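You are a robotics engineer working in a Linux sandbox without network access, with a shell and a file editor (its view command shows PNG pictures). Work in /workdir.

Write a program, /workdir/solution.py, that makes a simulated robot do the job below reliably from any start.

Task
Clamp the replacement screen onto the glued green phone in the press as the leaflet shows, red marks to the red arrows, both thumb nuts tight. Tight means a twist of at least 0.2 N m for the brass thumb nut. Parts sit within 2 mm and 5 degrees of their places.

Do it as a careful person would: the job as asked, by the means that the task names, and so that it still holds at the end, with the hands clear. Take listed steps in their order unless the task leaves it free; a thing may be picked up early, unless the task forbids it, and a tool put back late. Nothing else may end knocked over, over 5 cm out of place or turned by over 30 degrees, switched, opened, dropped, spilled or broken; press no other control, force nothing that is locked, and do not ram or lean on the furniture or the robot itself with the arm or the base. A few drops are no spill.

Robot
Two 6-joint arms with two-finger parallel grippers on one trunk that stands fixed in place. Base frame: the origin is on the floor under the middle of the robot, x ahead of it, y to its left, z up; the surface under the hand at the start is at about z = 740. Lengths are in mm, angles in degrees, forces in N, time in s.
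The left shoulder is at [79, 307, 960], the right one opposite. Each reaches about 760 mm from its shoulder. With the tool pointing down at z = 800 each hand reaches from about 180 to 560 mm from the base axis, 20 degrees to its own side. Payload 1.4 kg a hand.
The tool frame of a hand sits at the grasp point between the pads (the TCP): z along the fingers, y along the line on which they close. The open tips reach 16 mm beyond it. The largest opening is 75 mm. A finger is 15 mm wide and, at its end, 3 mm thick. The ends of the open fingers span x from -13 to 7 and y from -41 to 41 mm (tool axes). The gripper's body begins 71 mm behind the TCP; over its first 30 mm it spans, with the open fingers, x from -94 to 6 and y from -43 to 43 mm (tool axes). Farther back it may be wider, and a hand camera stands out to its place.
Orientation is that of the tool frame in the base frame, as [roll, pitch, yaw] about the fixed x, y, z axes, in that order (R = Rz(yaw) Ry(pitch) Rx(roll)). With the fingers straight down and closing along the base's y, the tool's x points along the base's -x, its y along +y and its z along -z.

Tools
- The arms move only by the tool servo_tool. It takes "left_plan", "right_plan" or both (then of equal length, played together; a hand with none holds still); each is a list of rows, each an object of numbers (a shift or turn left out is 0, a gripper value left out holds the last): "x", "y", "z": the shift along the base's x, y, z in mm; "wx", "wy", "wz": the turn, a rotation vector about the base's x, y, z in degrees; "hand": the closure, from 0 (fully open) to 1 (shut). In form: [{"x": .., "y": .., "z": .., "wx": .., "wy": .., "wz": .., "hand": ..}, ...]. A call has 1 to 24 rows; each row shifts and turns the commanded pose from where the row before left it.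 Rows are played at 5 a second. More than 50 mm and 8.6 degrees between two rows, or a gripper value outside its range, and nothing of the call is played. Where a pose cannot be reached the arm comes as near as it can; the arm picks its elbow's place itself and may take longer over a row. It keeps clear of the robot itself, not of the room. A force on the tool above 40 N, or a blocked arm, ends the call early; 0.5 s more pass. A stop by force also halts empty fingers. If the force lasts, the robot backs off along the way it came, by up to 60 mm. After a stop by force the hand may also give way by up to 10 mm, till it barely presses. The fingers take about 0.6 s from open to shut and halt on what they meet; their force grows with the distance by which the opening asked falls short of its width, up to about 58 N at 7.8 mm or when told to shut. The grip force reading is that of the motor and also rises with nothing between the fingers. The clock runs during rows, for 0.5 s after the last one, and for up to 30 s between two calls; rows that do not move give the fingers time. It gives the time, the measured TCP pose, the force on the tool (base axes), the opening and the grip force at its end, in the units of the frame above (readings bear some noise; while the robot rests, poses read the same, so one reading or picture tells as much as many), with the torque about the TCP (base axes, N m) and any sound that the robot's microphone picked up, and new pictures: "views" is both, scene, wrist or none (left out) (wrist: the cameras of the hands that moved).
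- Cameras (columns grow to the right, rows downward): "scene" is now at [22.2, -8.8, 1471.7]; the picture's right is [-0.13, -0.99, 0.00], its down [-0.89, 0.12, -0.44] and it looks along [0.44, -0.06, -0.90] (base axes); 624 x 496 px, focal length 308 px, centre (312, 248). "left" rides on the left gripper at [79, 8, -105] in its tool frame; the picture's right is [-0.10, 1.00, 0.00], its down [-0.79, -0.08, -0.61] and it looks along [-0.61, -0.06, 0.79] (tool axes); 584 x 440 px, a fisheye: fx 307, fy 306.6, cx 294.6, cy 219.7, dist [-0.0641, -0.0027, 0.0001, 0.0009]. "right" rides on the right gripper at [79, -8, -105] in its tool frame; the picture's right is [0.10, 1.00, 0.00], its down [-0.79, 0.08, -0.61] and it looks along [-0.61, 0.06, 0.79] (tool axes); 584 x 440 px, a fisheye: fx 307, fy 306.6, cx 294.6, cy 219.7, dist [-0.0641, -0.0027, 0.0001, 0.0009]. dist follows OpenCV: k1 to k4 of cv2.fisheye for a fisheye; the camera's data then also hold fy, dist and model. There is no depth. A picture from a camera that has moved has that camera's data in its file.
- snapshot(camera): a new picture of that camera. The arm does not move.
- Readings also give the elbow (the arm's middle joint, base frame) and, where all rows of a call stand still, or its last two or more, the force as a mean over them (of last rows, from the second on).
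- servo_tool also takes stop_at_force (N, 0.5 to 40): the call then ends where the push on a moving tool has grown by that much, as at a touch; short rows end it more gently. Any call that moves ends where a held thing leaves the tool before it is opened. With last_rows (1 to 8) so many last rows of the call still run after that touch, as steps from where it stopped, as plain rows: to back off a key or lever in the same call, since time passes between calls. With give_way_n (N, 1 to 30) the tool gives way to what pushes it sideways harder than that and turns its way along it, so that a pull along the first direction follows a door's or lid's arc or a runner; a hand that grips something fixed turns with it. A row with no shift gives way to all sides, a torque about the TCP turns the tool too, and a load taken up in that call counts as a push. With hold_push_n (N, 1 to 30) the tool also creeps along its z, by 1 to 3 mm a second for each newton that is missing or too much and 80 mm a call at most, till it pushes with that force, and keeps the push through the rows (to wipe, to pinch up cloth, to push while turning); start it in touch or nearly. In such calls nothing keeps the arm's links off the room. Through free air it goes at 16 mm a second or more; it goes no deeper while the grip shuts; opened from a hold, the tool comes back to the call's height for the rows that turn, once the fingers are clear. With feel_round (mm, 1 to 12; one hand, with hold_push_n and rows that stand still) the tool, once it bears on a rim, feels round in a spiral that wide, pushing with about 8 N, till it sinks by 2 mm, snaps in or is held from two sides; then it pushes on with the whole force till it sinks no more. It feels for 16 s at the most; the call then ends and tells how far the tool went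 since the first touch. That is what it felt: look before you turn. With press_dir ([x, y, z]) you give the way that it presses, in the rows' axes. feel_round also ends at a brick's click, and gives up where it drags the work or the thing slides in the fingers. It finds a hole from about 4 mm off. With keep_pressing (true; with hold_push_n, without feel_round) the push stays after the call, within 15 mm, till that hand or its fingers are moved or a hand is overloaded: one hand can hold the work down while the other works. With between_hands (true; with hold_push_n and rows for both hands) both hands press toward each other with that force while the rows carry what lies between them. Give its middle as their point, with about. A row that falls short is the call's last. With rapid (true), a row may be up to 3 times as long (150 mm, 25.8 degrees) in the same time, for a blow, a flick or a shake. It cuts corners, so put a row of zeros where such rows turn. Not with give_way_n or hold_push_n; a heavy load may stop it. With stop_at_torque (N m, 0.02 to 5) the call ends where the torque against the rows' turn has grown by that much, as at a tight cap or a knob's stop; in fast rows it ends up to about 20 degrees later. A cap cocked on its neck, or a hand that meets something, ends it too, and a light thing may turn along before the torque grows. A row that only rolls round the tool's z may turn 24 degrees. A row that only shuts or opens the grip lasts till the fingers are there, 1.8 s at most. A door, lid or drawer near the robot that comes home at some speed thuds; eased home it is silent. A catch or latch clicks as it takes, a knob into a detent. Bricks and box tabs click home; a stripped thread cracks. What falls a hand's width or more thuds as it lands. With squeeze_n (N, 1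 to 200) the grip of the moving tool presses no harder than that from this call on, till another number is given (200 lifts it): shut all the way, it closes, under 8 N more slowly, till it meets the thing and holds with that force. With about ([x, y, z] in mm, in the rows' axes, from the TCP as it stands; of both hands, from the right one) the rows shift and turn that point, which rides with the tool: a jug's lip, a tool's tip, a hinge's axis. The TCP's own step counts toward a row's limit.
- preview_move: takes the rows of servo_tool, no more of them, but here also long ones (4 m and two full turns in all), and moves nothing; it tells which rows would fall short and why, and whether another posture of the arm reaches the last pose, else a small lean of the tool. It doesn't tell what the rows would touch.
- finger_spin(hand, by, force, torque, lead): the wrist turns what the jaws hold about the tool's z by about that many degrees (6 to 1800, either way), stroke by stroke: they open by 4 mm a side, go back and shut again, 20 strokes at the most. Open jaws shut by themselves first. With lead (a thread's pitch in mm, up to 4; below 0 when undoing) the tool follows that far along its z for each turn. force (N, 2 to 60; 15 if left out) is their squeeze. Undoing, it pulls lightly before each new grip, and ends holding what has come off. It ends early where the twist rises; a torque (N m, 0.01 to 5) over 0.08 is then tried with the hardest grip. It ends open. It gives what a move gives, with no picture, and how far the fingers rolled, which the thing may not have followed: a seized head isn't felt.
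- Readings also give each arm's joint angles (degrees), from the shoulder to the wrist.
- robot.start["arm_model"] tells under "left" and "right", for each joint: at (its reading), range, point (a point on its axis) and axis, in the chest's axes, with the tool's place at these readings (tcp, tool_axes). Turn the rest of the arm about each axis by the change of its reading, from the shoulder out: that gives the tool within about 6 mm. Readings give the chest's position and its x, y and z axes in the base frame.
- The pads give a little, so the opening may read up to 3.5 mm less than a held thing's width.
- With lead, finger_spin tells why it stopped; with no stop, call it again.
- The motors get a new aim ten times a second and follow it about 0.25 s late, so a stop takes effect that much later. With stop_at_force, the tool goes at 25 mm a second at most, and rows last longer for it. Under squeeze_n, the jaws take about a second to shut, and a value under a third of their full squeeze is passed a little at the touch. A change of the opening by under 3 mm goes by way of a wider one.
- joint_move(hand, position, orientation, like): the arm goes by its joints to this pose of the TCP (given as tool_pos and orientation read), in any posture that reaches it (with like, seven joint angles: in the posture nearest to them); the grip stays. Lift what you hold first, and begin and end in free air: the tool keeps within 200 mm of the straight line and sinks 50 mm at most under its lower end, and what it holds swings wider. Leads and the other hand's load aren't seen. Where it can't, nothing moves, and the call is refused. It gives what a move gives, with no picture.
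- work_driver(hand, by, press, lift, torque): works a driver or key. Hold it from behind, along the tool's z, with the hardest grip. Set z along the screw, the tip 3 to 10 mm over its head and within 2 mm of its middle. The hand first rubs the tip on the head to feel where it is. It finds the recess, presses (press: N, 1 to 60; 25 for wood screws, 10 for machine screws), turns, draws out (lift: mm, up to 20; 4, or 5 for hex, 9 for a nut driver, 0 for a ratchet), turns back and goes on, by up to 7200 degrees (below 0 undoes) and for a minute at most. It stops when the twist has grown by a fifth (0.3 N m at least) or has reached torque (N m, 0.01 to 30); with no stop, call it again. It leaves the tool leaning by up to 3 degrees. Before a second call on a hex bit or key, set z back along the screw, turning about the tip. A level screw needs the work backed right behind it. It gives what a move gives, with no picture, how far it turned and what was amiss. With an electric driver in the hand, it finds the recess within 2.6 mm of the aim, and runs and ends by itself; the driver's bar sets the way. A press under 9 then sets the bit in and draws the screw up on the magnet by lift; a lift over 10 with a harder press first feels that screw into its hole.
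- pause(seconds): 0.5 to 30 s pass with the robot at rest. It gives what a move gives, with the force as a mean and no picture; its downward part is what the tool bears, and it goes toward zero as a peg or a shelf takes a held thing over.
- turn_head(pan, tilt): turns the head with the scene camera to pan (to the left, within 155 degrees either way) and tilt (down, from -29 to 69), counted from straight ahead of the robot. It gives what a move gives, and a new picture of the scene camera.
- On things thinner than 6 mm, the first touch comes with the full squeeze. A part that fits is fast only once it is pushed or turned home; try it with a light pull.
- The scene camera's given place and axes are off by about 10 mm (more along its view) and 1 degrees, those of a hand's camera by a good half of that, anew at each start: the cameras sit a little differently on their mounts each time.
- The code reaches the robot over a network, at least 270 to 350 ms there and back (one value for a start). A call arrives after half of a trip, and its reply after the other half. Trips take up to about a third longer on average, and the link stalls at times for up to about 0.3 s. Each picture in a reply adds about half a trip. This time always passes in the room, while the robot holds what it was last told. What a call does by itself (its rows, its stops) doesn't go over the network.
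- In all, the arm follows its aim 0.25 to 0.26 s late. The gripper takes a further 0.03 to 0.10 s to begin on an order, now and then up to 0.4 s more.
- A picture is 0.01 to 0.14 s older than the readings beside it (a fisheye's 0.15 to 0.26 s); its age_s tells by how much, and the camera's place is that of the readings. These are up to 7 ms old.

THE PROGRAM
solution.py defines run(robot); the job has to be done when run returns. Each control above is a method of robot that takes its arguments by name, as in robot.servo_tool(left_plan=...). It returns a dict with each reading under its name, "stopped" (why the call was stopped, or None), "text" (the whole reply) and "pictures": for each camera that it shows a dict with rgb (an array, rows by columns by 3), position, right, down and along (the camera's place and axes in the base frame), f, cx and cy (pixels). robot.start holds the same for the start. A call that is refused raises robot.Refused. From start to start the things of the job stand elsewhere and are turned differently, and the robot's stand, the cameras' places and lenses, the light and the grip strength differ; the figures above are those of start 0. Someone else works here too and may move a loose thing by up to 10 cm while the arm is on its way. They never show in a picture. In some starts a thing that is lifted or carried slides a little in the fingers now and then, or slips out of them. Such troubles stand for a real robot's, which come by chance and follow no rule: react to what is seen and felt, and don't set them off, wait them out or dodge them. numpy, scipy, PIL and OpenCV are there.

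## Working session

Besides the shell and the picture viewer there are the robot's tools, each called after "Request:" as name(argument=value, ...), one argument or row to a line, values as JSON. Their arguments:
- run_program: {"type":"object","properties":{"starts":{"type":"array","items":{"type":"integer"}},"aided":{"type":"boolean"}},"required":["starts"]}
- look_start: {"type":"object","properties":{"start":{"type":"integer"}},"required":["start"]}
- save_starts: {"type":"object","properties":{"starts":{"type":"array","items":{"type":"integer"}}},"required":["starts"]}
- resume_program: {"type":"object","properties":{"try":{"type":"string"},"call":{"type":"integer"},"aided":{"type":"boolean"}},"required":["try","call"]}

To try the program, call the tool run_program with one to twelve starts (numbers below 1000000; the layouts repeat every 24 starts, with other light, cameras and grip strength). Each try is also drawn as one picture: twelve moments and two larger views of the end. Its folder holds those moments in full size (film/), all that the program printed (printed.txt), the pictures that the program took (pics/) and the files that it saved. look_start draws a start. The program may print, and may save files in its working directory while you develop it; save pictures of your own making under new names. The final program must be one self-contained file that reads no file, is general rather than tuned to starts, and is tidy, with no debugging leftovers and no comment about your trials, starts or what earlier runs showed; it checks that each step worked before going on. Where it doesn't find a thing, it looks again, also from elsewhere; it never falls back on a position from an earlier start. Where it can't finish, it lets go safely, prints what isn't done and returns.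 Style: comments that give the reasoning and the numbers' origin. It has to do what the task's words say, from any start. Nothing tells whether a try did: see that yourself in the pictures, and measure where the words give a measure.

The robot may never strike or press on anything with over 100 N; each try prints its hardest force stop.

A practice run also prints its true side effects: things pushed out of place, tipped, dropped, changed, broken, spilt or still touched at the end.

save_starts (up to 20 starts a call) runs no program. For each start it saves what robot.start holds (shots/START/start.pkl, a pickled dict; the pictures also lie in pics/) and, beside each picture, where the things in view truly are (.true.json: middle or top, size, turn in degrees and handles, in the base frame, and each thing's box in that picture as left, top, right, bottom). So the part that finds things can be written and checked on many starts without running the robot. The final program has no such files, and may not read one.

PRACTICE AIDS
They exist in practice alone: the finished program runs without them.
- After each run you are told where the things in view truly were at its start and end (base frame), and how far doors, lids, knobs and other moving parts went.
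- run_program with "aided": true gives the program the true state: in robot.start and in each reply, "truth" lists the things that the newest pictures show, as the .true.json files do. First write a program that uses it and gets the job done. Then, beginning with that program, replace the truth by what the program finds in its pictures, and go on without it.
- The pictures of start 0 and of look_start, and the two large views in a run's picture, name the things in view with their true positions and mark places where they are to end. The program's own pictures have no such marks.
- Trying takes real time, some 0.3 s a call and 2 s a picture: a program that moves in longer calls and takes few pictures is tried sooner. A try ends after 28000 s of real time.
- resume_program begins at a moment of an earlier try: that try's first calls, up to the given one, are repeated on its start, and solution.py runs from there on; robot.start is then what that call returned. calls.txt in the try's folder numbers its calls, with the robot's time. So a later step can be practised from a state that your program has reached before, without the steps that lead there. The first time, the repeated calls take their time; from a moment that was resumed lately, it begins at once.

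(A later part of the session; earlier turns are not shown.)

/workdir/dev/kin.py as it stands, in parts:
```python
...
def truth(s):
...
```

```bash
cd /workdir && cat src/30_vision.py
```

```text
# ---------------------------------------------------------------- pictures

class Fit:
    """A thing's pose in a camera's frame, how sure it is, and how well the edges agree."""

    def __init__(self, seen, information, hits, visible):
        self.seen, self.information, self.hits = seen, information, hits
        self.share = hits / max(visible, 1)


class Picture:
    def __init__(self, shot):
        self.rgb = shot['rgb'].astype('f4')
        axes = np.array([shot['right'], shot['down'], shot['along']]).T
        self.camera = pose(shot['position'], Rotation.from_matrix(axes).as_matrix())
        self.focal = np.array([shot['f'], shot.get('fy', shot['f'])])
        self.centre = np.array([shot['cx'], shot['cy']])
        self.dist = shot.get('dist')
        mixes = np.array(list(MIXES.values()), 'f4')
        self.mixed = [self.rgb @ m for m in mixes]
        # The lens blurs light, not grey values: only with the gamma undone does an edge stay put.
        light = (self.rgb / 255) ** 2.2
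        self.mixed_light = [light @ m for m in mixes]
        self.hidden = np.ones(self.rgb.shape[:2], 'u1')
        self.hidden[3:-3, 3:-3] = 0
        if self.dist is not None:       # a fisheye's picture ends 300 px from its centre
            rows, columns = np.indices(self.hidden.shape)
            self.hidden[np.hypot(columns - self.centre[0], rows - self.centre[1]) > 300] = 1

    def pixels(self, points):
        """Where points given in the camera's frame lie in the picture."""
        if self.dist is None:
            return points[..., :2] / np.maximum(points[..., 2:], 1) * self.focal + self.centre
        radius = np.linalg.norm(points[..., :2], axis=-1, keepdims=True) + 1e-9
        angle = np.arctan2(radius, points[..., 2:])
        bent = angle * np.polyval([*self.dist[::-1], 1], angle ** 2)
        return points[..., :2] / radius * bent * self.focal + self.centre

    @staticmethod
    def sample(image, pixels, how=cv2.INTER_LINEAR):
        return cv2.remap(image, pixels.astype('f4'), None, how, borderMode=cv2.BORDER_REPLICATE)

    def mask(self, covers):
        """The pixels that are lost to the picture's border or to bodies (point clouds) in the way."""
        hidden = np.zeros_like(self.hidden)
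        for points in covers:
            cv2.fillConvexPoly(hidden, cv2.convexHull(self.pixels(points).round().astype('i4')), 1)
        return cv2.dilate(hidden, np.ones((5, 5), 'u1')) | self.hidden

    def edges_of(self, shape, seen):
        """A shape's edges for this view: a wall that faces the camera shows its foot as well."""
        foot = shape.points - shape.wall[:, None] * (0, 0, 1)
        facing = ((inv(seen)[:3, 3] - shape.points) * np.cross(shape.along, (0, 0, 1))).sum(1) > 0
        top_px, normal = self.normals(seen, shape.points, shape.along)
        wall_px = facing * np.abs(((self.pixels(carry(seen, foot)) - top_px) * normal).sum(1))
        # The two edges of a wall under 3 px wide blur into one, about halfway down.
        blurred = (wall_px > 0) & (wall_px < 3)
        top = np.where(blurred[:, None], (shape.points + foot) / 2, shape.points)
        both = wall_px >= 3
        weight = np.where(blurred, 1 / (1 + wall_px ** 2), np.where(both, .5, 1))
        return (np.r_[top, foot[both]], np.r_[shape.along, shape.along[both]],
                np.r_[shape.mix, shape.mix[both]], np.r_[weight, weight[both]])

    def normals(self, seen, points, along):
        px = self.pixels(carry(seen, points))
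        d = self.pixels(carry(seen, points + .1 * along)) - px
        return px, d[:, ::-1] * (-1, 1) / (np.linalg.norm(d, axis=1, keepdims=True) + 1e-9)

    def find_edges(self, px, normal, mix, reach):
        """Along each outward normal, the offset (px) of the nearest strong step, and if there is one."""
        ticks = np.arange(-reach - 3, reach + 3.1, .5)
        line = px[:, None] + ticks[None, :, None] * normal[:, None]
        sideways = (normal[:, ::-1] * (-1, 1))[:, None]
        grey, light = np.zeros((2, len(px), len(ticks)))
        for m in set(mix):
            for aside in (-1, 0, 1):    # three lines side by side average the grain away
                spots = (line + aside * sideways)[mix == m]
                grey[mix == m] += self.sample(self.mixed[m], spots, cv2.INTER_CUBIC) / 3
                light[mix == m] += self.sample(self.mixed_light[m], spots, cv2.INTER_CUBIC)
        fall = grey[:, 4:-8] - grey[:, 8:-4]
        best = np.argmax(fall * np.exp(-.5 * (ticks[6:-6] / reach) ** 2), 1)
        rows = np.arange(len(px))
        near = best[:, None] + 6 + np.arange(-4, 5)
        slope = light[rows[:, None], near - 1] - light[rows[:, None], near + 1]
        slope = np.maximum(slope - .4 * slope.max(1, keepdims=True), 1e-9)
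        found = (fall[rows, best] > 4) & (best > 0) & (best < fall.shape[1] - 1)
        return (slope * ticks[near]).sum(1) / slope.sum(1), found

    def fit(self, shape, start, expected, spread, covers=(), reaches=(6, 4, 3, 2, 2)):
        """Draws a shape's edges onto the picture's. spread: covariance of a step from `expected`."""
        hidden, prior, seen = self.mask(covers), np.linalg.inv(spread), start
        for reach in reaches:
            points, along, mix, weight = self.edges_of(shape, seen)
            px, normal = self.normals(seen, points, along)
            visible = self.sample(hidden, px[None], cv2.INTER_NEAREST)[0] == 0
            offset, found = self.find_edges(px, normal, mix, reach)
            found &= visible
            slopes = np.array([((self.pixels(carry(seen @ from_step(step), points)) - px) * normal).sum(1)
                               for step in np.eye(6) * .01]).T / .01
            strayed, step = to_step(inv(expected) @ seen), np.zeros(6)
            for scale in np.geomspace(reach, reach / 5, 5):     # outliers lose their say by and by
                say = found * weight / (1 + ((offset - slopes @ step) / scale) ** 2)
                information = slopes.T @ (slopes * say[:, None])
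                step = np.linalg.solve(information + prior, slopes.T @ (say * offset) - prior @ strayed)
            seen = seen @ from_step(step)
        hit = found & (np.abs(offset - slopes @ step) < .8)
        return Fit(seen, information, weight[hit].sum(), weight[visible].sum())

    def from_above(self, plane, half_x, half_y, cell, covers=()):
        """The picture laid flat on a plane (given in the camera's frame); columns run along its x."""
        x, y = np.meshgrid(np.arange(-half_x, half_x, cell), np.arange(-half_y, half_y, cell))
        px = self.pixels(carry(plane, np.dstack([x, y, 0 * x])))
        return (self.sample(self.rgb, px, cv2.INTER_CUBIC),
                self.sample(self.mask(covers), px, cv2.INTER_NEAREST) == 0)

    def search(self, shape, plane, reach, yaws, cell, scales=(1,), covers=()):
        """Slides a shape's edges over a plane. Gives the best score (0 to 1) and its pose."""
        size = int(np.linalg.norm(shape.points[:, :2], axis=1).max() * max(scales) / cell) + 2
        half = (np.ceil(np.array(reach) / cell) + size) * cell
        image, visible = self.from_above(plane, *half, cell, covers)
        used, slopes = sorted(set(shape.mix)), []
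        for m in used:
            dy, dx = np.gradient(cv2.GaussianBlur(image @ np.array(list(MIXES.values())[m], 'f4'), (0, 0), 1))
            # Above some 3 grey values a cell only the edge's direction counts, so the light doesn't.
            slopes += [(d * visible / np.sqrt(dx ** 2 + dy ** 2 + 9)).astype('f4') for d in (dx, dy)]
        layer = 2 * np.searchsorted(used, shape.mix)
        best = (-1, plane)
        for scale in scales:
            for yaw in yaws:
                column, row = (carry(turn('z', yaw), shape.points)[:, :2] * scale / cell + size).round().astype(int).T
                inward = carry(turn('z', yaw + 90), shape.along)
                pattern = np.zeros((len(slopes), 2 * size + 1, 2 * size + 1), 'f4')
                np.add.at(pattern, (layer, row, column), inward[:, 0])
                np.add.at(pattern, (layer + 1, row, column), inward[:, 1])
                scores = sum(cv2.matchTemplate(s, p, cv2.TM_CCORR) for s, p in zip(slopes, pattern))
                _, score, _, where = cv2.minMaxLoc(scores / len(layer))
                if score > best[0]:
                    seen = plane @ flat(*((np.array(where) + size) * cell - half), 0, yaw)
                    seen[:3, 3] /= scale        # what looks larger is nearer
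                    best = (score, seen)
        return best
```

```bash
cd /workdir && cat dev/kin.py dev/base.py dev/lib.py dev/e4.py dev/show.py
```

```text
import numpy as np, json
from scipy.spatial.transform import Rotation as Ro
np.set_printoptions(precision=2,suppress=True,linewidth=170)
def rot(axis,deg):
    return Ro.from_euler(axis,deg,degrees=True).as_matrix()
DOWN=np.diag([-1.,1,-1])
FOOT={'left':np.array([60.,300,960]),'right':np.array([60.,-300,960])}
L1,L2,KINK=264.,np.hypot(245,60),np.degrees(np.arctan2(60,245))
# q = azimuth, shoulder, elbow, wrist pitch, wrist swing, roll (own signs)
def fk(h,q):
    R=rot('z',q[0]);p=FOOT[h]+R@[20,0,0]
    R=R@rot('y',q[1]);p=p+R@[0,0,264]
    R=R@rot('y',q[2]);p=p+R@[-60,0,245]
    R=R@rot('y',q[3]);p=p+R@[0,0,74]
    R=R@rot('x',q[4])@rot('z',q[5])
    return p+R@[44,0,166.3],R
def ik(h,p,R):
    w=p-R@[44,0,166.3]-FOOT[h]
    az=np.degrees(np.arctan2(w[1],w[0]))
    L=rot('z',-az)@R
    z=L[:,2]
    pitch=np.degrees(np.arctan2(z[0],z[2]))%360
    sw=np.degrees(np.arcsin(-z[1]))
    M=rot('x',-sw)@rot('y',-pitch)@L
    roll=np.degrees(np.arctan2(M[1,0],M[0,0]))
    r=np.hypot(w[0],w[1])-20-74*np.sin(np.radians(pitch));zz=w[2]-74*np.cos(np.radians(pitch))
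    D=np.hypot(r,zz)
    bend=np.arccos(np.clip((D*D-L1*L1-L2*L2)/(2*L1*L2),-1,1))
    sh=np.degrees(np.arctan2(r,zz)-np.arctan2(L2*np.sin(bend),L1+L2*np.cos(bend)))
    el=np.degrees(bend)+KINK
    return np.array([az,sh,el,pitch-sh-el,sw,roll]),L1+L2-D
def truth(s):
    T={}
    for c in ('scene','left','right'):
        for t in json.load(open(f'/workdir/shots/{s}/pics/000_{c}.true.json'))['things']:
            T[(t['name'],tuple(t['centre']))]=t
    o={'nut':[]}
    for t in T.values():
        k={'glued green phone':'phone','replacement screen':'screen','yellow rubber pad':'pad','blue pressure plate':'plate','screen press base':'press','brass thumb nut':'nut','black press board':'black','grey screen board':'grey'}.get(t['name'])
        if k=='nut':o[k].append(t)
        elif k:o[k]=t
    return o
import pickle
class X:
    def __init__(s,robot):
        s.robot=robot;s.r=robot.start;s.log=[]
        s.cmd={h:s.meas(h) for h in ('left','right')}
    def meas(s,h): return np.array(s.r[h+'_tool_pos']),Ro.from_euler('xyz',s.r[h+'_orientation'],degrees=True).as_matrix()
    def go(s,h,p,R,pic=False,hand=None,tag='',step=30,hold=1,**kw):
        p=np.array(p,float)
        q,m=ik(h,p,R)
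        if m<1 or abs(q[3])>87 or abs(q[5])>117: print('SKIP',tag,h,p,q,m);return
        p0,R0=s.cmd[h]
        q0,_=ik(h,p0,R0)
        n=1
        while True:
            P=[(p0,R0)]+[fk(h,q0+(q-q0)*(i+1)/n) for i in range(n)]
            D=np.array([np.r_[b[0]-a[0],Ro.from_matrix(b[1]@a[1].T).as_rotvec(degrees=True)] for a,b in zip(P,P[1:])])
            if np.linalg.norm(D[:,:3],axis=1).max()<step and np.linalg.norm(D[:,3:],axis=1).max()<8:break
            n+=1
        rows=[dict(zip(('x','y','z','wx','wy','wz'),map(float,d))) for d in D]+[{} for _ in range(hold)]
        if hand is not None: rows[0]['hand']=hand
        for i in range(0,len(rows),24):
            s.r=s.robot.servo_tool(**{h+'_plan':rows[i:i+24]},**kw)
            if s.r['stopped'] or 'reach' in s.r['text']: print('!!',tag,s.r['stopped'],[l for l in s.r['text'].split('\n') if 'reach' in l])
        s.cmd[h]=(p,R)
        e=dict(h=h,tag=tag,cmd=(p,R),qc=q,meas=s.meas(h),r={k:v for k,v in s.r.items() if k!='pictures'})
        if pic:
            e['pics']={}
            for c in ([h] if pic is True else pic):
                z=s.robot.snapshot(camera=c);e['pics'][c]=z['pictures'][c];e['truth']=z.get('truth')
        s.log.append(e)
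        return e
    def save(s): pickle.dump(s.log,open('log.pkl','wb'))
def ori(yaw,tilt=0,roll=0): return rot('z',yaw)@rot('x',roll)@rot('y',-tilt)@DOWN
import glob,pickle,json,sys
for f in sorted(glob.glob('/workdir/src/[1-8]*.py')): exec(compile(open(f).read(),f,'exec'))
from kin import truth
np.set_printoptions(precision=2,suppress=True,linewidth=170)
PRESSXY={0:(465,-20),1:(565,-20),2:(465,-120),3:(515,30),4:(565,30),5:(515,30),6:(515,80),7:(465,30),8:(465,-120),9:(615,-120),10:(465,-120),11:(515,-70),12:(515,30),13:(515,80),14:(515,-20),15:(515,-70),16:(515,-20),17:(515,-120),18:(515,-20),19:(515,30),20:(515,30),21:(515,-70),22:(515,-70),23:(565,30)}
def draw(pic,items,sc=2,crop=None):
    im=cv2.resize(pic.rgb[:,:,::-1].astype('u1'),None,fx=sc,fy=sc,interpolation=cv2.INTER_CUBIC)
    for shape,seen in items:
        for p in pic.pixels(carry(seen,pic.edges_of(shape,seen)[0])):
            cv2.circle(im,tuple(int(v) for v in ((p+.5)*sc-.5)*16),14,(255,0,255),-1,cv2.LINE_AA,4)
    if crop: im=im[crop[1]*sc:crop[3]*sc,crop[0]*sc:crop[2]*sc]
    return im
def tile(ims,cols,name='a'):
    ims=list(ims)
    while len(ims)%cols: ims.append(ims[0]*0)
    cv2.imwrite(f'/workdir/view/{name}.png',np.vstack([np.hstack(ims[i:i+cols]) for i in range(0,len(ims),cols)]))
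def run(robot):
    x=X(robot);h='right';rng=np.random.default_rng(1)
    p0=np.array([480,0,830.]);R=ori(90,15)
    x.go('left',[250,480,950],ori(0))
    x.go(h,p0+[0,0,20],R)
    def play(Q):
        P=[x.cmd[h]]+[fk(h,q) for q in Q]
        rows=[dict(zip(('x','y','z','wx','wy','wz'),map(float,np.r_[b[0]-a[0],Ro.from_matrix(b[1]@a[1].T).as_rotvec(degrees=True)]))) for a,b in zip(P,P[1:])]
        x.r=robot.servo_tool(right_plan=rows);x.cmd[h]=P[-1]
    def rep(tag,p):
        m=x.meas(h);print(tag,m[0]-p,Ro.from_matrix(m[1]@R.T).as_rotvec(degrees=True),ik(h,*x.cmd[h])[0]-ik(h,*m)[0])
    for mode in ('runup','dither'):
      for i in range(7):
        p=p0+rng.uniform(-1.5,1.5,3);q=lambda z:ik(h,p+[0,0,z],R)[0]
        if mode=='runup': play([q(15),q(30)+[1.5,0,0,2,3,3],q(30)+[1.5,0,0,2,3,3],q(22)+[1,0,0,1,2,2],q(15)+[.5,0,0,.5,1,1],q(8),q(4),q(0),q(0)])
        else:
            A=np.array([.6,1.8,1.3,1.2,1.2,1.2])
            play([q(0)+A*a*(-1)**k for k,a in enumerate(np.linspace(1.6,.2,12))]+[q(0)])
        rep(mode,p)
        if i==6:
            for k in range(2): x.r=robot.pause(seconds=1.5);rep('  wait',p)
        if i>=5 and mode=='runup':
            for z in (1.5,3,4.5,6,7.5,9): play([q(-z)]);rep('  on',p-[0,0,z])
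import sys,cv2,numpy as np
# usage: show.py out scale cols rot files...
out,sc,cols,rot=sys.argv[1],float(sys.argv[2]),int(sys.argv[3]),int(sys.argv[4])
ims=[]
for f in sys.argv[5:]:
    crop=None
    if ':' in f: f,c=f.split(':'); crop=list(map(int,c.split(',')))
    im=cv2.imread(f)
    if crop: im=im[crop[1]:crop[3],crop[0]:crop[2]]
    if rot: im=im[::-1,::-1]
    im=cv2.resize(im,None,fx=sc,fy=sc,interpolation=cv2.INTER_CUBIC if sc>1 else cv2.INTER_AREA)
    cv2.putText(im,f.split('/')[-1][:-4],(3,14),0,0.5,(0,255,0),1)
    ims.append(im)
H=max(i.shape[0] for i in ims);W=max(i.shape[1] for i in ims)
ims=[cv2.copyMakeBorder(i,0,H-i.shape[0],0,W-i.shape[1],0) for i in ims]
while len(ims)%cols: ims.append(ims[0]*0)
cv2.imwrite('/workdir/view/'+out+'.png',np.vstack([np.hstack(ims[i:i+cols]) for i in range(0,len(ims),cols)]))
```

View /workdir/start0/pics/000_scene.png

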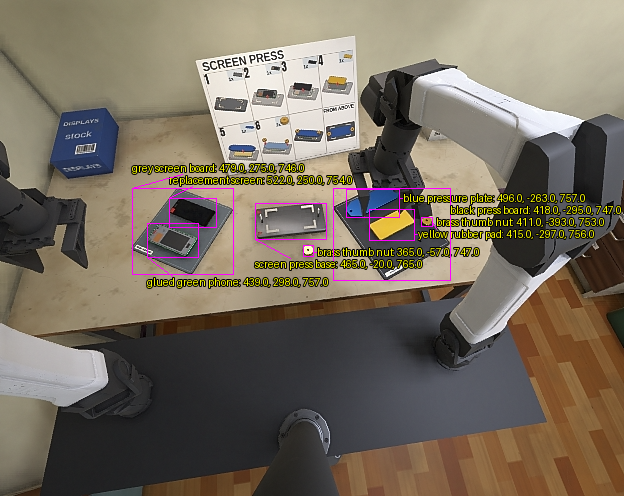

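```bash
cd /workdir/dev && python3 -c "
from kin import *
for s in range(24):
    t=truth(s)
    print(s,' '.join(f'{k}:{np.round(v[\"centre\"][:2]).astype(int).tolist()},{v.get(\"yaw\",v.get(\"turn\"))}' for k,v in t.items() if k!='nut'),[np.round(n['centre']).astype(int).tolist() for n in t['nut']])
print(truth(0))
"; ls ../runs/007_start0 ../runs/007_start0/pics; cat ../runs/008_start0/printed.txt
```

```text
0 phone:[439, 298],-120.0 screen:[522, 250],-120.0 pad:[415, -297],-68.0 plate:[496, -263],-68.0 black:[418, -295],-68.0 press:[465, -20],-90.0 grey:[479, 275],-120.0 [[411, -393, 753], [365, -57, 747]]
1 phone:[486, 288],-70.0 screen:[576, 322],-70.0 pad:[572, -336],-100.0 plate:[659, -350],-100.0 press:[565, -20],-90.0 grey:[529, 304],-70.0 black:[576, -336],-100.0 [[399, -197, 747], [382, -411, 747]]
2 phone:[450, 147],-79.0 screen:[544, 165],-79.0 pad:[399, -442],-101.0 plate:[485, -459],-101.0 press:[465, -120],-90.0 black:[403, -443],-101.0 grey:[495, 155],-79.0 [[369, -33, 747], [585, -456, 747]]
3 phone:[517, 293],-72.0 screen:[608, 323],-72.0 pad:[504, -297],-78.0 plate:[590, -279],-78.0 black:[508, -296],-78.0 grey:[561, 307],-72.0 [[327, 9, 747], [655, -24, 747]]
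4 phone:[446, 310],-75.0 screen:[539, 335],-75.0 pad:[489, -268],-82.0 plate:[577, -255],-82.0 grey:[490, 322],-75.0 press:[565, 30],-90.0 black:[493, -267],-82.0 [[387, -101, 747], [445, 79, 747]]
5 phone:[493, 303],-121.0 screen:[575, 253],-121.0 pad:[536, -227],-84.0 plate:[624, -219],-84.0 press:[515, 30],-90.0 grey:[533, 279],-121.0 black:[540, -227],-84.0 [[364, -331, 747], [367, -156, 747]]
6 phone:[376, 351],-86.0 screen:[472, 357],-86.0 pad:[549, -232],-87.0 plate:[636, -227],-87.0 press:[515, 80],-90.0 grey:[422, 354],-86.0 black:[553, -232],-87.0 [[616, 117, 747], [399, 80, 747]]
7 phone:[398, 274],-83.0 screen:[493, 285],-83.0 pad:[377, -193],-89.0 plate:[465, -192],-89.0 black:[381, -193],-89.0 grey:[443, 279],-83.0 [[319, 104, 747], [545, -358, 747]]
8 phone:[461, 229],-125.0 screen:[539, 173],-125.0 pad:[450, -442],-82.0 plate:[538, -430],-82.0 black:[454, -441],-82.0 grey:[498, 202],-125.0 [[335, -89, 747], [632, -384, 747]]
9 phone:[501, 179],-68.0 screen:[590, 214],-68.0 pad:[570, -375],-97.0 plate:[657, -385],-97.0 grey:[544, 196],-68.0 black:[574, -376],-97.0 [[459, -157, 747], [529, -462, 753]]
10 phone:[435, 142],-86.0 screen:[531, 149],-86.0 pad:[429, -425],-90.0 plate:[517, -425],-90.0 black:[433, -425],-90.0 press:[465, -120],-90.0 grey:[481, 145],-86.0 [[266, -356, 747], [755, -369, 747]]
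11 phone:[373, 253],-93.0 screen:[469, 248],-93.0 pad:[441, -392],-86.0 plate:[529, -386],-86.0 black:[445, -392],-86.0 press:[515, -70],-90.0 grey:[419, 250],-93.0 [[359, -114, 747], [711, -317, 747]]
12 phone:[513, 319],-125.0 screen:[591, 263],-125.0 pad:[450, -256],-89.0 plate:[538, -254],-89.0 press:[515, 30],-90.0 grey:[550, 292],-125.0 black:[454, -256],-89.0 [[651, -134, 747], [391, -109, 747]]
13 phone:[476, 348],-80.0 screen:[570, 364],-80.0 pad:[445, -248],-81.0 plate:[531, -234],-81.0 press:[515, 80],-90.0 black:[448, -247],-81.0 grey:[521, 355],-80.0 [[544, -58, 747], [342, -53, 747]]
14 phone:[444, 286],-110.0 screen:[534, 252],-110.0 pad:[525, -329],-99.0 plate:[612, -343],-99.0 press:[515, -20],-90.0 grey:[487, 270],-110.0 black:[529, -329],-99.0 [[347, -83, 747], [340, -234, 747]]
15 phone:[416, 218],-106.0 screen:[509, 193],-106.0 pad:[548, -384],-91.0 plate:[636, -385],-91.0 grey:[461, 206],-106.0 press:[515, -70],-90.0 black:[552, -384],-91.0 [[358, -401, 747], [506, -236, 747]]
16 phone:[492, 300],-102.0 screen:[586, 281],-102.0 pad:[480, -279],-94.0 plate:[567, -285],-94.0 black:[484, -279],-94.0 press:[515, -20],-90.0 grey:[537, 291],-102.0 [[610, -110, 747], [370, -231, 753]]
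17 phone:[486, 142],-72.0 screen:[577, 172],-72.0 pad:[449, -444],-95.0 plate:[537, -452],-95.0 black:[453, -445],-95.0 grey:[529, 157],-72.0 [[613, -158, 747], [342, -368, 753]]
18 phone:[478, 251],-58.0 screen:[559, 303],-58.0 pad:[526, -327],-113.0 plate:[606, -362],-113.0 press:[515, -20],-90.0 grey:[517, 276],-58.0 black:[529, -329],-113.0 [[424, -95, 747], [459, -404, 753]]
19 phone:[407, 257],-69.0 screen:[497, 291],-69.0 pad:[447, -283],-87.0 plate:[535, -279],-87.0 press:[515, 30],-90.0 grey:[450, 274],-69.0 black:[451, -283],-87.0 [[441, -123, 747], [565, -103, 747]]
20 phone:[414, 343],-71.0 screen:[505, 375],-71.0 pad:[501, -291],-90.0 plate:[589, -292],-90.0 press:[515, 30],-90.0 grey:[457, 359],-71.0 black:[505, -291],-90.0 [[388, -66, 747], [618, -117, 747]]
21 phone:[424, 230],-77.0 screen:[518, 251],-77.0 pad:[473, -413],-90.0 plate:[561, -414],-90.0 grey:[469, 240],-77.0 black:[477, -413],-90.0 [[424, -309, 753], [584, -259, 747]]
22 phone:[508, 224],-54.0 screen:[586, 280],-54.0 pad:[481, -397],-76.0 plate:[566, -375],-76.0 black:[485, -396],-76.0 grey:[546, 251],-54.0 press:[515, -70],-90.0 [[351, -155, 747], [380, -214, 747]]
23 phone:[482, 300],-77.0 screen:[575, 322],-77.0 pad:[534, -311],-97.0 plate:[622, -322],-97.0 black:[538, -312],-97.0 press:[565, 30],-90.0 grey:[527, 311],-77.0 [[376, 46, 747], [401, -122, 747]]
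{'nut': [{'name': 'brass thumb nut', 'centre': [411.0, -393.0, 753.0], 'size': [27.0, 27.0, 15.0], 'yaw': 101.0, 'tilt': 0, 'foot_top_z': [746.0, 761.0], 'box': [115, 139, 139, 166]}, {'name': 'brass thumb nut', 'centre': [365.0, -57.0, 747.0], 'size': [27.0, 27.0, 15.0], 'yaw': -20.0, 'tilt': 0, 'foot_top_z': [740.0, 755.0], 'box': [397, 125, 423, 151]}], 'phone': {'name': 'glued green phone', 'centre': [439.0, 298.0, 757.0], 'size': [124.0, 59.0, 7.0], 'yaw': -120.0, 'tilt': 0, 'foot_top_z': [753.0, 760.0], 'box': [530, 189, 560, 242]}, 'screen': {'name': 'replacement screen', 'centre': [522.0, 250.0, 754.0], 'size': [120.0, 55.0, 2.0], 'yaw': -120.0, 'tilt': 0, 'foot_top_z': [753.0, 755.0], 'box': [494, 226, 531, 270]}, 'pad': {'name': 'yellow rubber pad', 'centre': [415.0, -297.0, 756.0], 'size': [118.0, 54.0, 6.0], 'yaw': -68.0, 'tilt': 0, 'foot_top_z': [753.0, 759.0], 'box': [147, 120, 256, 191]}, 'plate': {'name': 'blue pressure plate', 'centre': [496.0, -263.0, 757.0], 'size': [175.0, 54.0, 8.0], 'yaw': -68.0, 'tilt': 0, 'foot_top_z': [753.0, 761.0], 'box': [176, 186, 296, 242]}, 'black': {'name': 'black press board', 'centre': [418.0, -295.0, 747.0], 'size': [220.0, 260.0, 14.0], 'yaw': -68.0, 'tilt': 0, 'foot_top_z': [740.0, 754.0], 'box': [82, 22, 318, 246]}, 'press': {'name': 'screen press base', 'centre': [465.0, -20.0, 765.0], 'size': [190.0, 92.0, 50.0], 'yaw': -90.0, 'tilt': 0, 'foot_top_z': [740.0, 790.0], 'box': [338, 169, 475, 243]}, 'grey': {'name': 'grey screen board', 'centre': [479.0, 275.0, 746.0], 'size': [190.0, 220.0, 13.0], 'yaw': -120.0, 'tilt': 0, 'foot_top_z': [740.0, 753.0], 'box': [470, 149, 566, 284]}}
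../runs/007_start0:
calls.txt
film
film.png
log.pkl
pics
printed.txt
solution.py

../runs/007_start0/pics:
000_left.json
000_left.png
000_right.json
000_right.png
000_scene.json
000_scene.png
002_left.json
002_left.png
005_left.json
005_left.png
007_left.json
007_left.png
010_left.json
010_left.png
013_left.json
013_left.png
015_left.json
015_left.png
018_left.json
018_left.png
020_left.json
020_left.png
023_right.json
023_right.png
025_right.json
025_right.png
028_right.json
028_right.png
030_right.json
030_right.png
033_right.json
033_right.png
035_right.json
035_right.png
038_right.json
038_right.png
040_right.json
040_right.png
044_right.json
044_right.png
047_right.json
047_right.png
052_left.json
052_left.png
076_right.json
076_right.png
runup [-1.34 -1.45 -2.63] [-0.8   0.1  -0.17] [-0.15 -0.19 -0.2  -0.1  -0.63 -0.24]
runup [-2.35 -0.64 -1.97] [-0.7   0.39 -0.3 ] [-0.21 -0.33  0.21 -0.51 -0.41 -0.46]
runup [-0.78 -0.33  1.05] [-0.7  0.  -0.5] [-0.21 -0.32  0.87 -0.83 -0.67 -0.63]
runup [0.62 0.54 4.19] [-0.4  -0.1  -0.23] [-0.14 -0.55  2.01 -1.55 -0.43 -0.31]
runup [-1.89 -0.17 -1.21] [-0.8  0.  -0.3] [-0.32 -0.12 -0.02 -0.21 -0.73 -0.53]
runup [0.24 0.4  4.29] [-0.7  -0.19 -0.25] [-0.25 -0.54  2.02 -1.65 -0.75 -0.4 ]
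  on [-0.76 -0.4   2.79] [-0.8  0.  -0.3] [-0.23 -0.39  1.39 -1.38 -0.72 -0.44]
  on [-0.56 -0.2   3.69] [-0.8  0.  -0.3] [-0.23 -0.48  1.78 -1.67 -0.72 -0.44]
  on [-0.26  0.8   4.89] [-0.7  -0.19 -0.25] [-0.32 -0.4   1.89 -1.65 -0.76 -0.47]
  on [0.34 0.2  3.39] [-0.4  -0.1  -0.13] [-0.12 -0.33  1.41 -1.2  -0.42 -0.19]
  on [-0.56 -0.    2.79] [-0.5  0.  -0.1] [-0.17 -0.22  1.07 -1.1  -0.44 -0.21]
  on [0.44 0.1  4.19] [-0.4  -0.1  -0.13] [-0.11 -0.3   1.54 -1.36 -0.41 -0.18]
runup [-2.51 -1.69 -2.75] [-1.    0.39 -0.2 ] [-0.21 -0.36  0.1  -0.57 -0.64 -0.32]
  wait [-2.51 -1.79 -2.75] [-1.    0.49 -0.17] [-0.18 -0.48  0.33 -0.77 -0.57 -0.28]
  wait [-2.51 -1.89 -2.75] [-1.    0.49 -0.17] [-0.17 -0.46  0.29 -0.75 -0.57 -0.27]
  on [-1.81 -1.29 -1.35] [-0.9   0.29 -0.22] [-0.19 -0.42  0.53 -0.8  -0.62 -0.33]
  on [-1.21 -0.79  0.05] [-0.8   0.1  -0.17] [-0.21 -0.33  0.67 -0.82 -0.64 -0.29]
  on [-0.91 -0.99  0.55] [-0.8   0.1  -0.17] [-0.17 -0.38  0.87 -0.98 -0.64 -0.26]
  on [-0.61 -0.59  1.05] [-0.7  0.  -0.2] [-0.18 -0.31  0.85 -0.89 -0.62 -0.29]
  on [-0.81 -0.89  1.05] [-0.7   0.1  -0.17] [-0.14 -0.31  0.86 -0.98 -0.55 -0.24]
  on [-0.31 -0.39  2.35] [-0.6  -0.1  -0.23] [-0.17 -0.17  0.88 -0.91 -0.6  -0.31]
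Traceback (most recent call last):
  File "solution.py", line 93, in run
    play([q(0)+A*a*(-1)**k for k,a in enumerate(np.linspace(1.6,.2,12))]+[q(0)])
    ~~~~^^^^^^^^^^^^^^^^^^^^^^^^^^^^^^^^^^^^^^^^^^^^^^^^^^^^^^^^^^^^^^^^^^^^^^^^
  File "solution.py", line 84, in play
    x.r=robot.servo_tool(right_plan=rows);x.cmd[h]=P[-1]
        ~~~~~~~~~~~~~~~~^^^^^^^^^^^^^^^^^
Refused: row 2 steps farther than a row can; nothing moved
```

```bash
cd /workdir && python3 dev/show.py a 1 3 0 runs/007_start0/pics/{002_left,010_left,020_left,028_right,040_right,047_right}.png; cat dev/e3.py; cat runs/007_start0/printed.txt | head -60
```

```text
def run(robot):
    x=X(robot)
    for n,p in (('phone',[439,298]),('screen',[522,250])):
        for z,yaw,tilt in ((810,-120+10,0),(785,-120+5,10),(800,-30,5),(790,60,-10)):
            x.go('left',[*p,z],ori(yaw,tilt),True,tag=n)
    for n,p in (('pad',[415,-297]),('plate',[496,-263])):
        for z,yaw,tilt in ((810,112,0),(785,112,10),(800,22,5),(790,-68,-10)):
            x.go('right',[*p,z],ori(yaw,tilt),True,tag=n)
    x.go('right',[380,-100,830],ori(0,0))
    for z,yaw,tilt in ((785,0,0),(780,60,20)):
        x.go('right',[365,-57,z],ori(yaw,tilt),True,tag='nut')
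    x.go('right',[350,-10,790],ori(0,0),hand=1)
    x.go('left',[350,300,880],ori(-90,30),hand=0)
    x.go('left',[370,50,860],ori(-90,35),True,tag='side')
    x.go('left',[350,400,880],ori(0,0))
    x.go('right',[380,-100,830],ori(0,0))
    x.go('right',[465,-98,830],ori(30,5),hand=0.5)
    x.go('right',[465,-98,780],ori(30,5),tag='stud')
    x.go('right',[465,-98,780],ori(30,5),hand=1,hold=5,squeeze_n=40,tag='pull')
    for d in (20,40,60,80,0):
        e=x.go('right',[465+d*.5,-98-d*.87,780],ori(30,5,-d*.15),tag='pull')
        print(d,e['meas'][0],e['qc']-ik('right',*e['meas'])[0],e['r']['right_force'],e['r']['right_torque'],e['r']['right_gripper_width'])
    x.go('right',[465,-98,785],ori(30,5),hand=.5,hold=4)
    x.go('right',[465,-98,840],ori(30,5))
    x.go('right',[350,-200,840],ori(22,10),hand=1)
    p=np.array([418,-295,0])+rot('z',22)@[-60,125,0]
    x.go('right',p+[0,0,800],ori(22,10))
    x.go('right',p+[0,0,752],ori(22,10))
    for d in (20,40,60,0):
        e=x.go('right',p+rot('z',22)@[0,-d,752],ori(22,10,-d*.12),d==60,tag='push')
        print(d,e['meas'][0],e['qc']-ik('right',*e['meas'])[0],e['r']['right_force'],e['r']['right_torque'])
    x.go('right',p+[0,0,820],ori(22,10))
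    x.save()
!! side None ['left hand out of reach, approached as far as the arm can: row 9 (row 9: the arm would meet the other arm; short by 25.0 mm and 1.0 degrees)']
20 [466.6 -97.5 785.7] [-1.47  0.92 -0.27 -0.26  2.41 -1.44] [-7.6, 0.5, 1.9] [-0.27, -0.31, -0.02] 5.5
40 [467.6 -99.  785.9] [-2.65  0.97 -0.16 -0.9   5.21 -2.49] [-3.8, 7.3, 2.5] [-0.41, -0.06, -0.06] 5.5
60 [ 469.  -101.1  785.5] [-3.84  1.05 -0.13 -1.62  7.85 -2.9 ] [-9.1, 8.1, 1.4] [-0.2, -0.16, -0.03] 5.5
80 [ 478.9 -112.   785.9] [-3.7   1.41 -0.25 -1.57 10.19 -3.22] [-5.8, 9.6, 2.6] [0.07, 0.01, -0.03] 5.5
0 [ 475.2 -104.   786.5] [ 0.87  0.55  0.62  0.29 -0.65  1.45] [2.2, -1.2, 3.4] [0.02, -0.07, 0.06] 5.9
20 [ 321.3 -209.5  756.4] [-0.91  0.84  0.32 -0.88  1.87 -1.02] [-0.9, 2.9, 2.7] [-0.02, 0.03, -0.06]
40 [ 324.4 -219.4  756.2] [-1.34  1.02  0.14 -1.23  4.27 -1.78] [-2.6, 4.0, 3.8] [0.07, 0.03, -0.01]
60 [ 327.5 -229.3  756.3] [-1.76  1.32  0.   -1.98  6.67 -2.35] [-4.1, 7.6, 7.2] [0.05, 0.0, -0.05]
0 [ 321.5 -208.4  756.4] [ 0.34  0.68  0.46 -0.68 -2.14  0.83] [-0.9, -2.3, 3.2] [-0.05, 0.03, 0.03]
```

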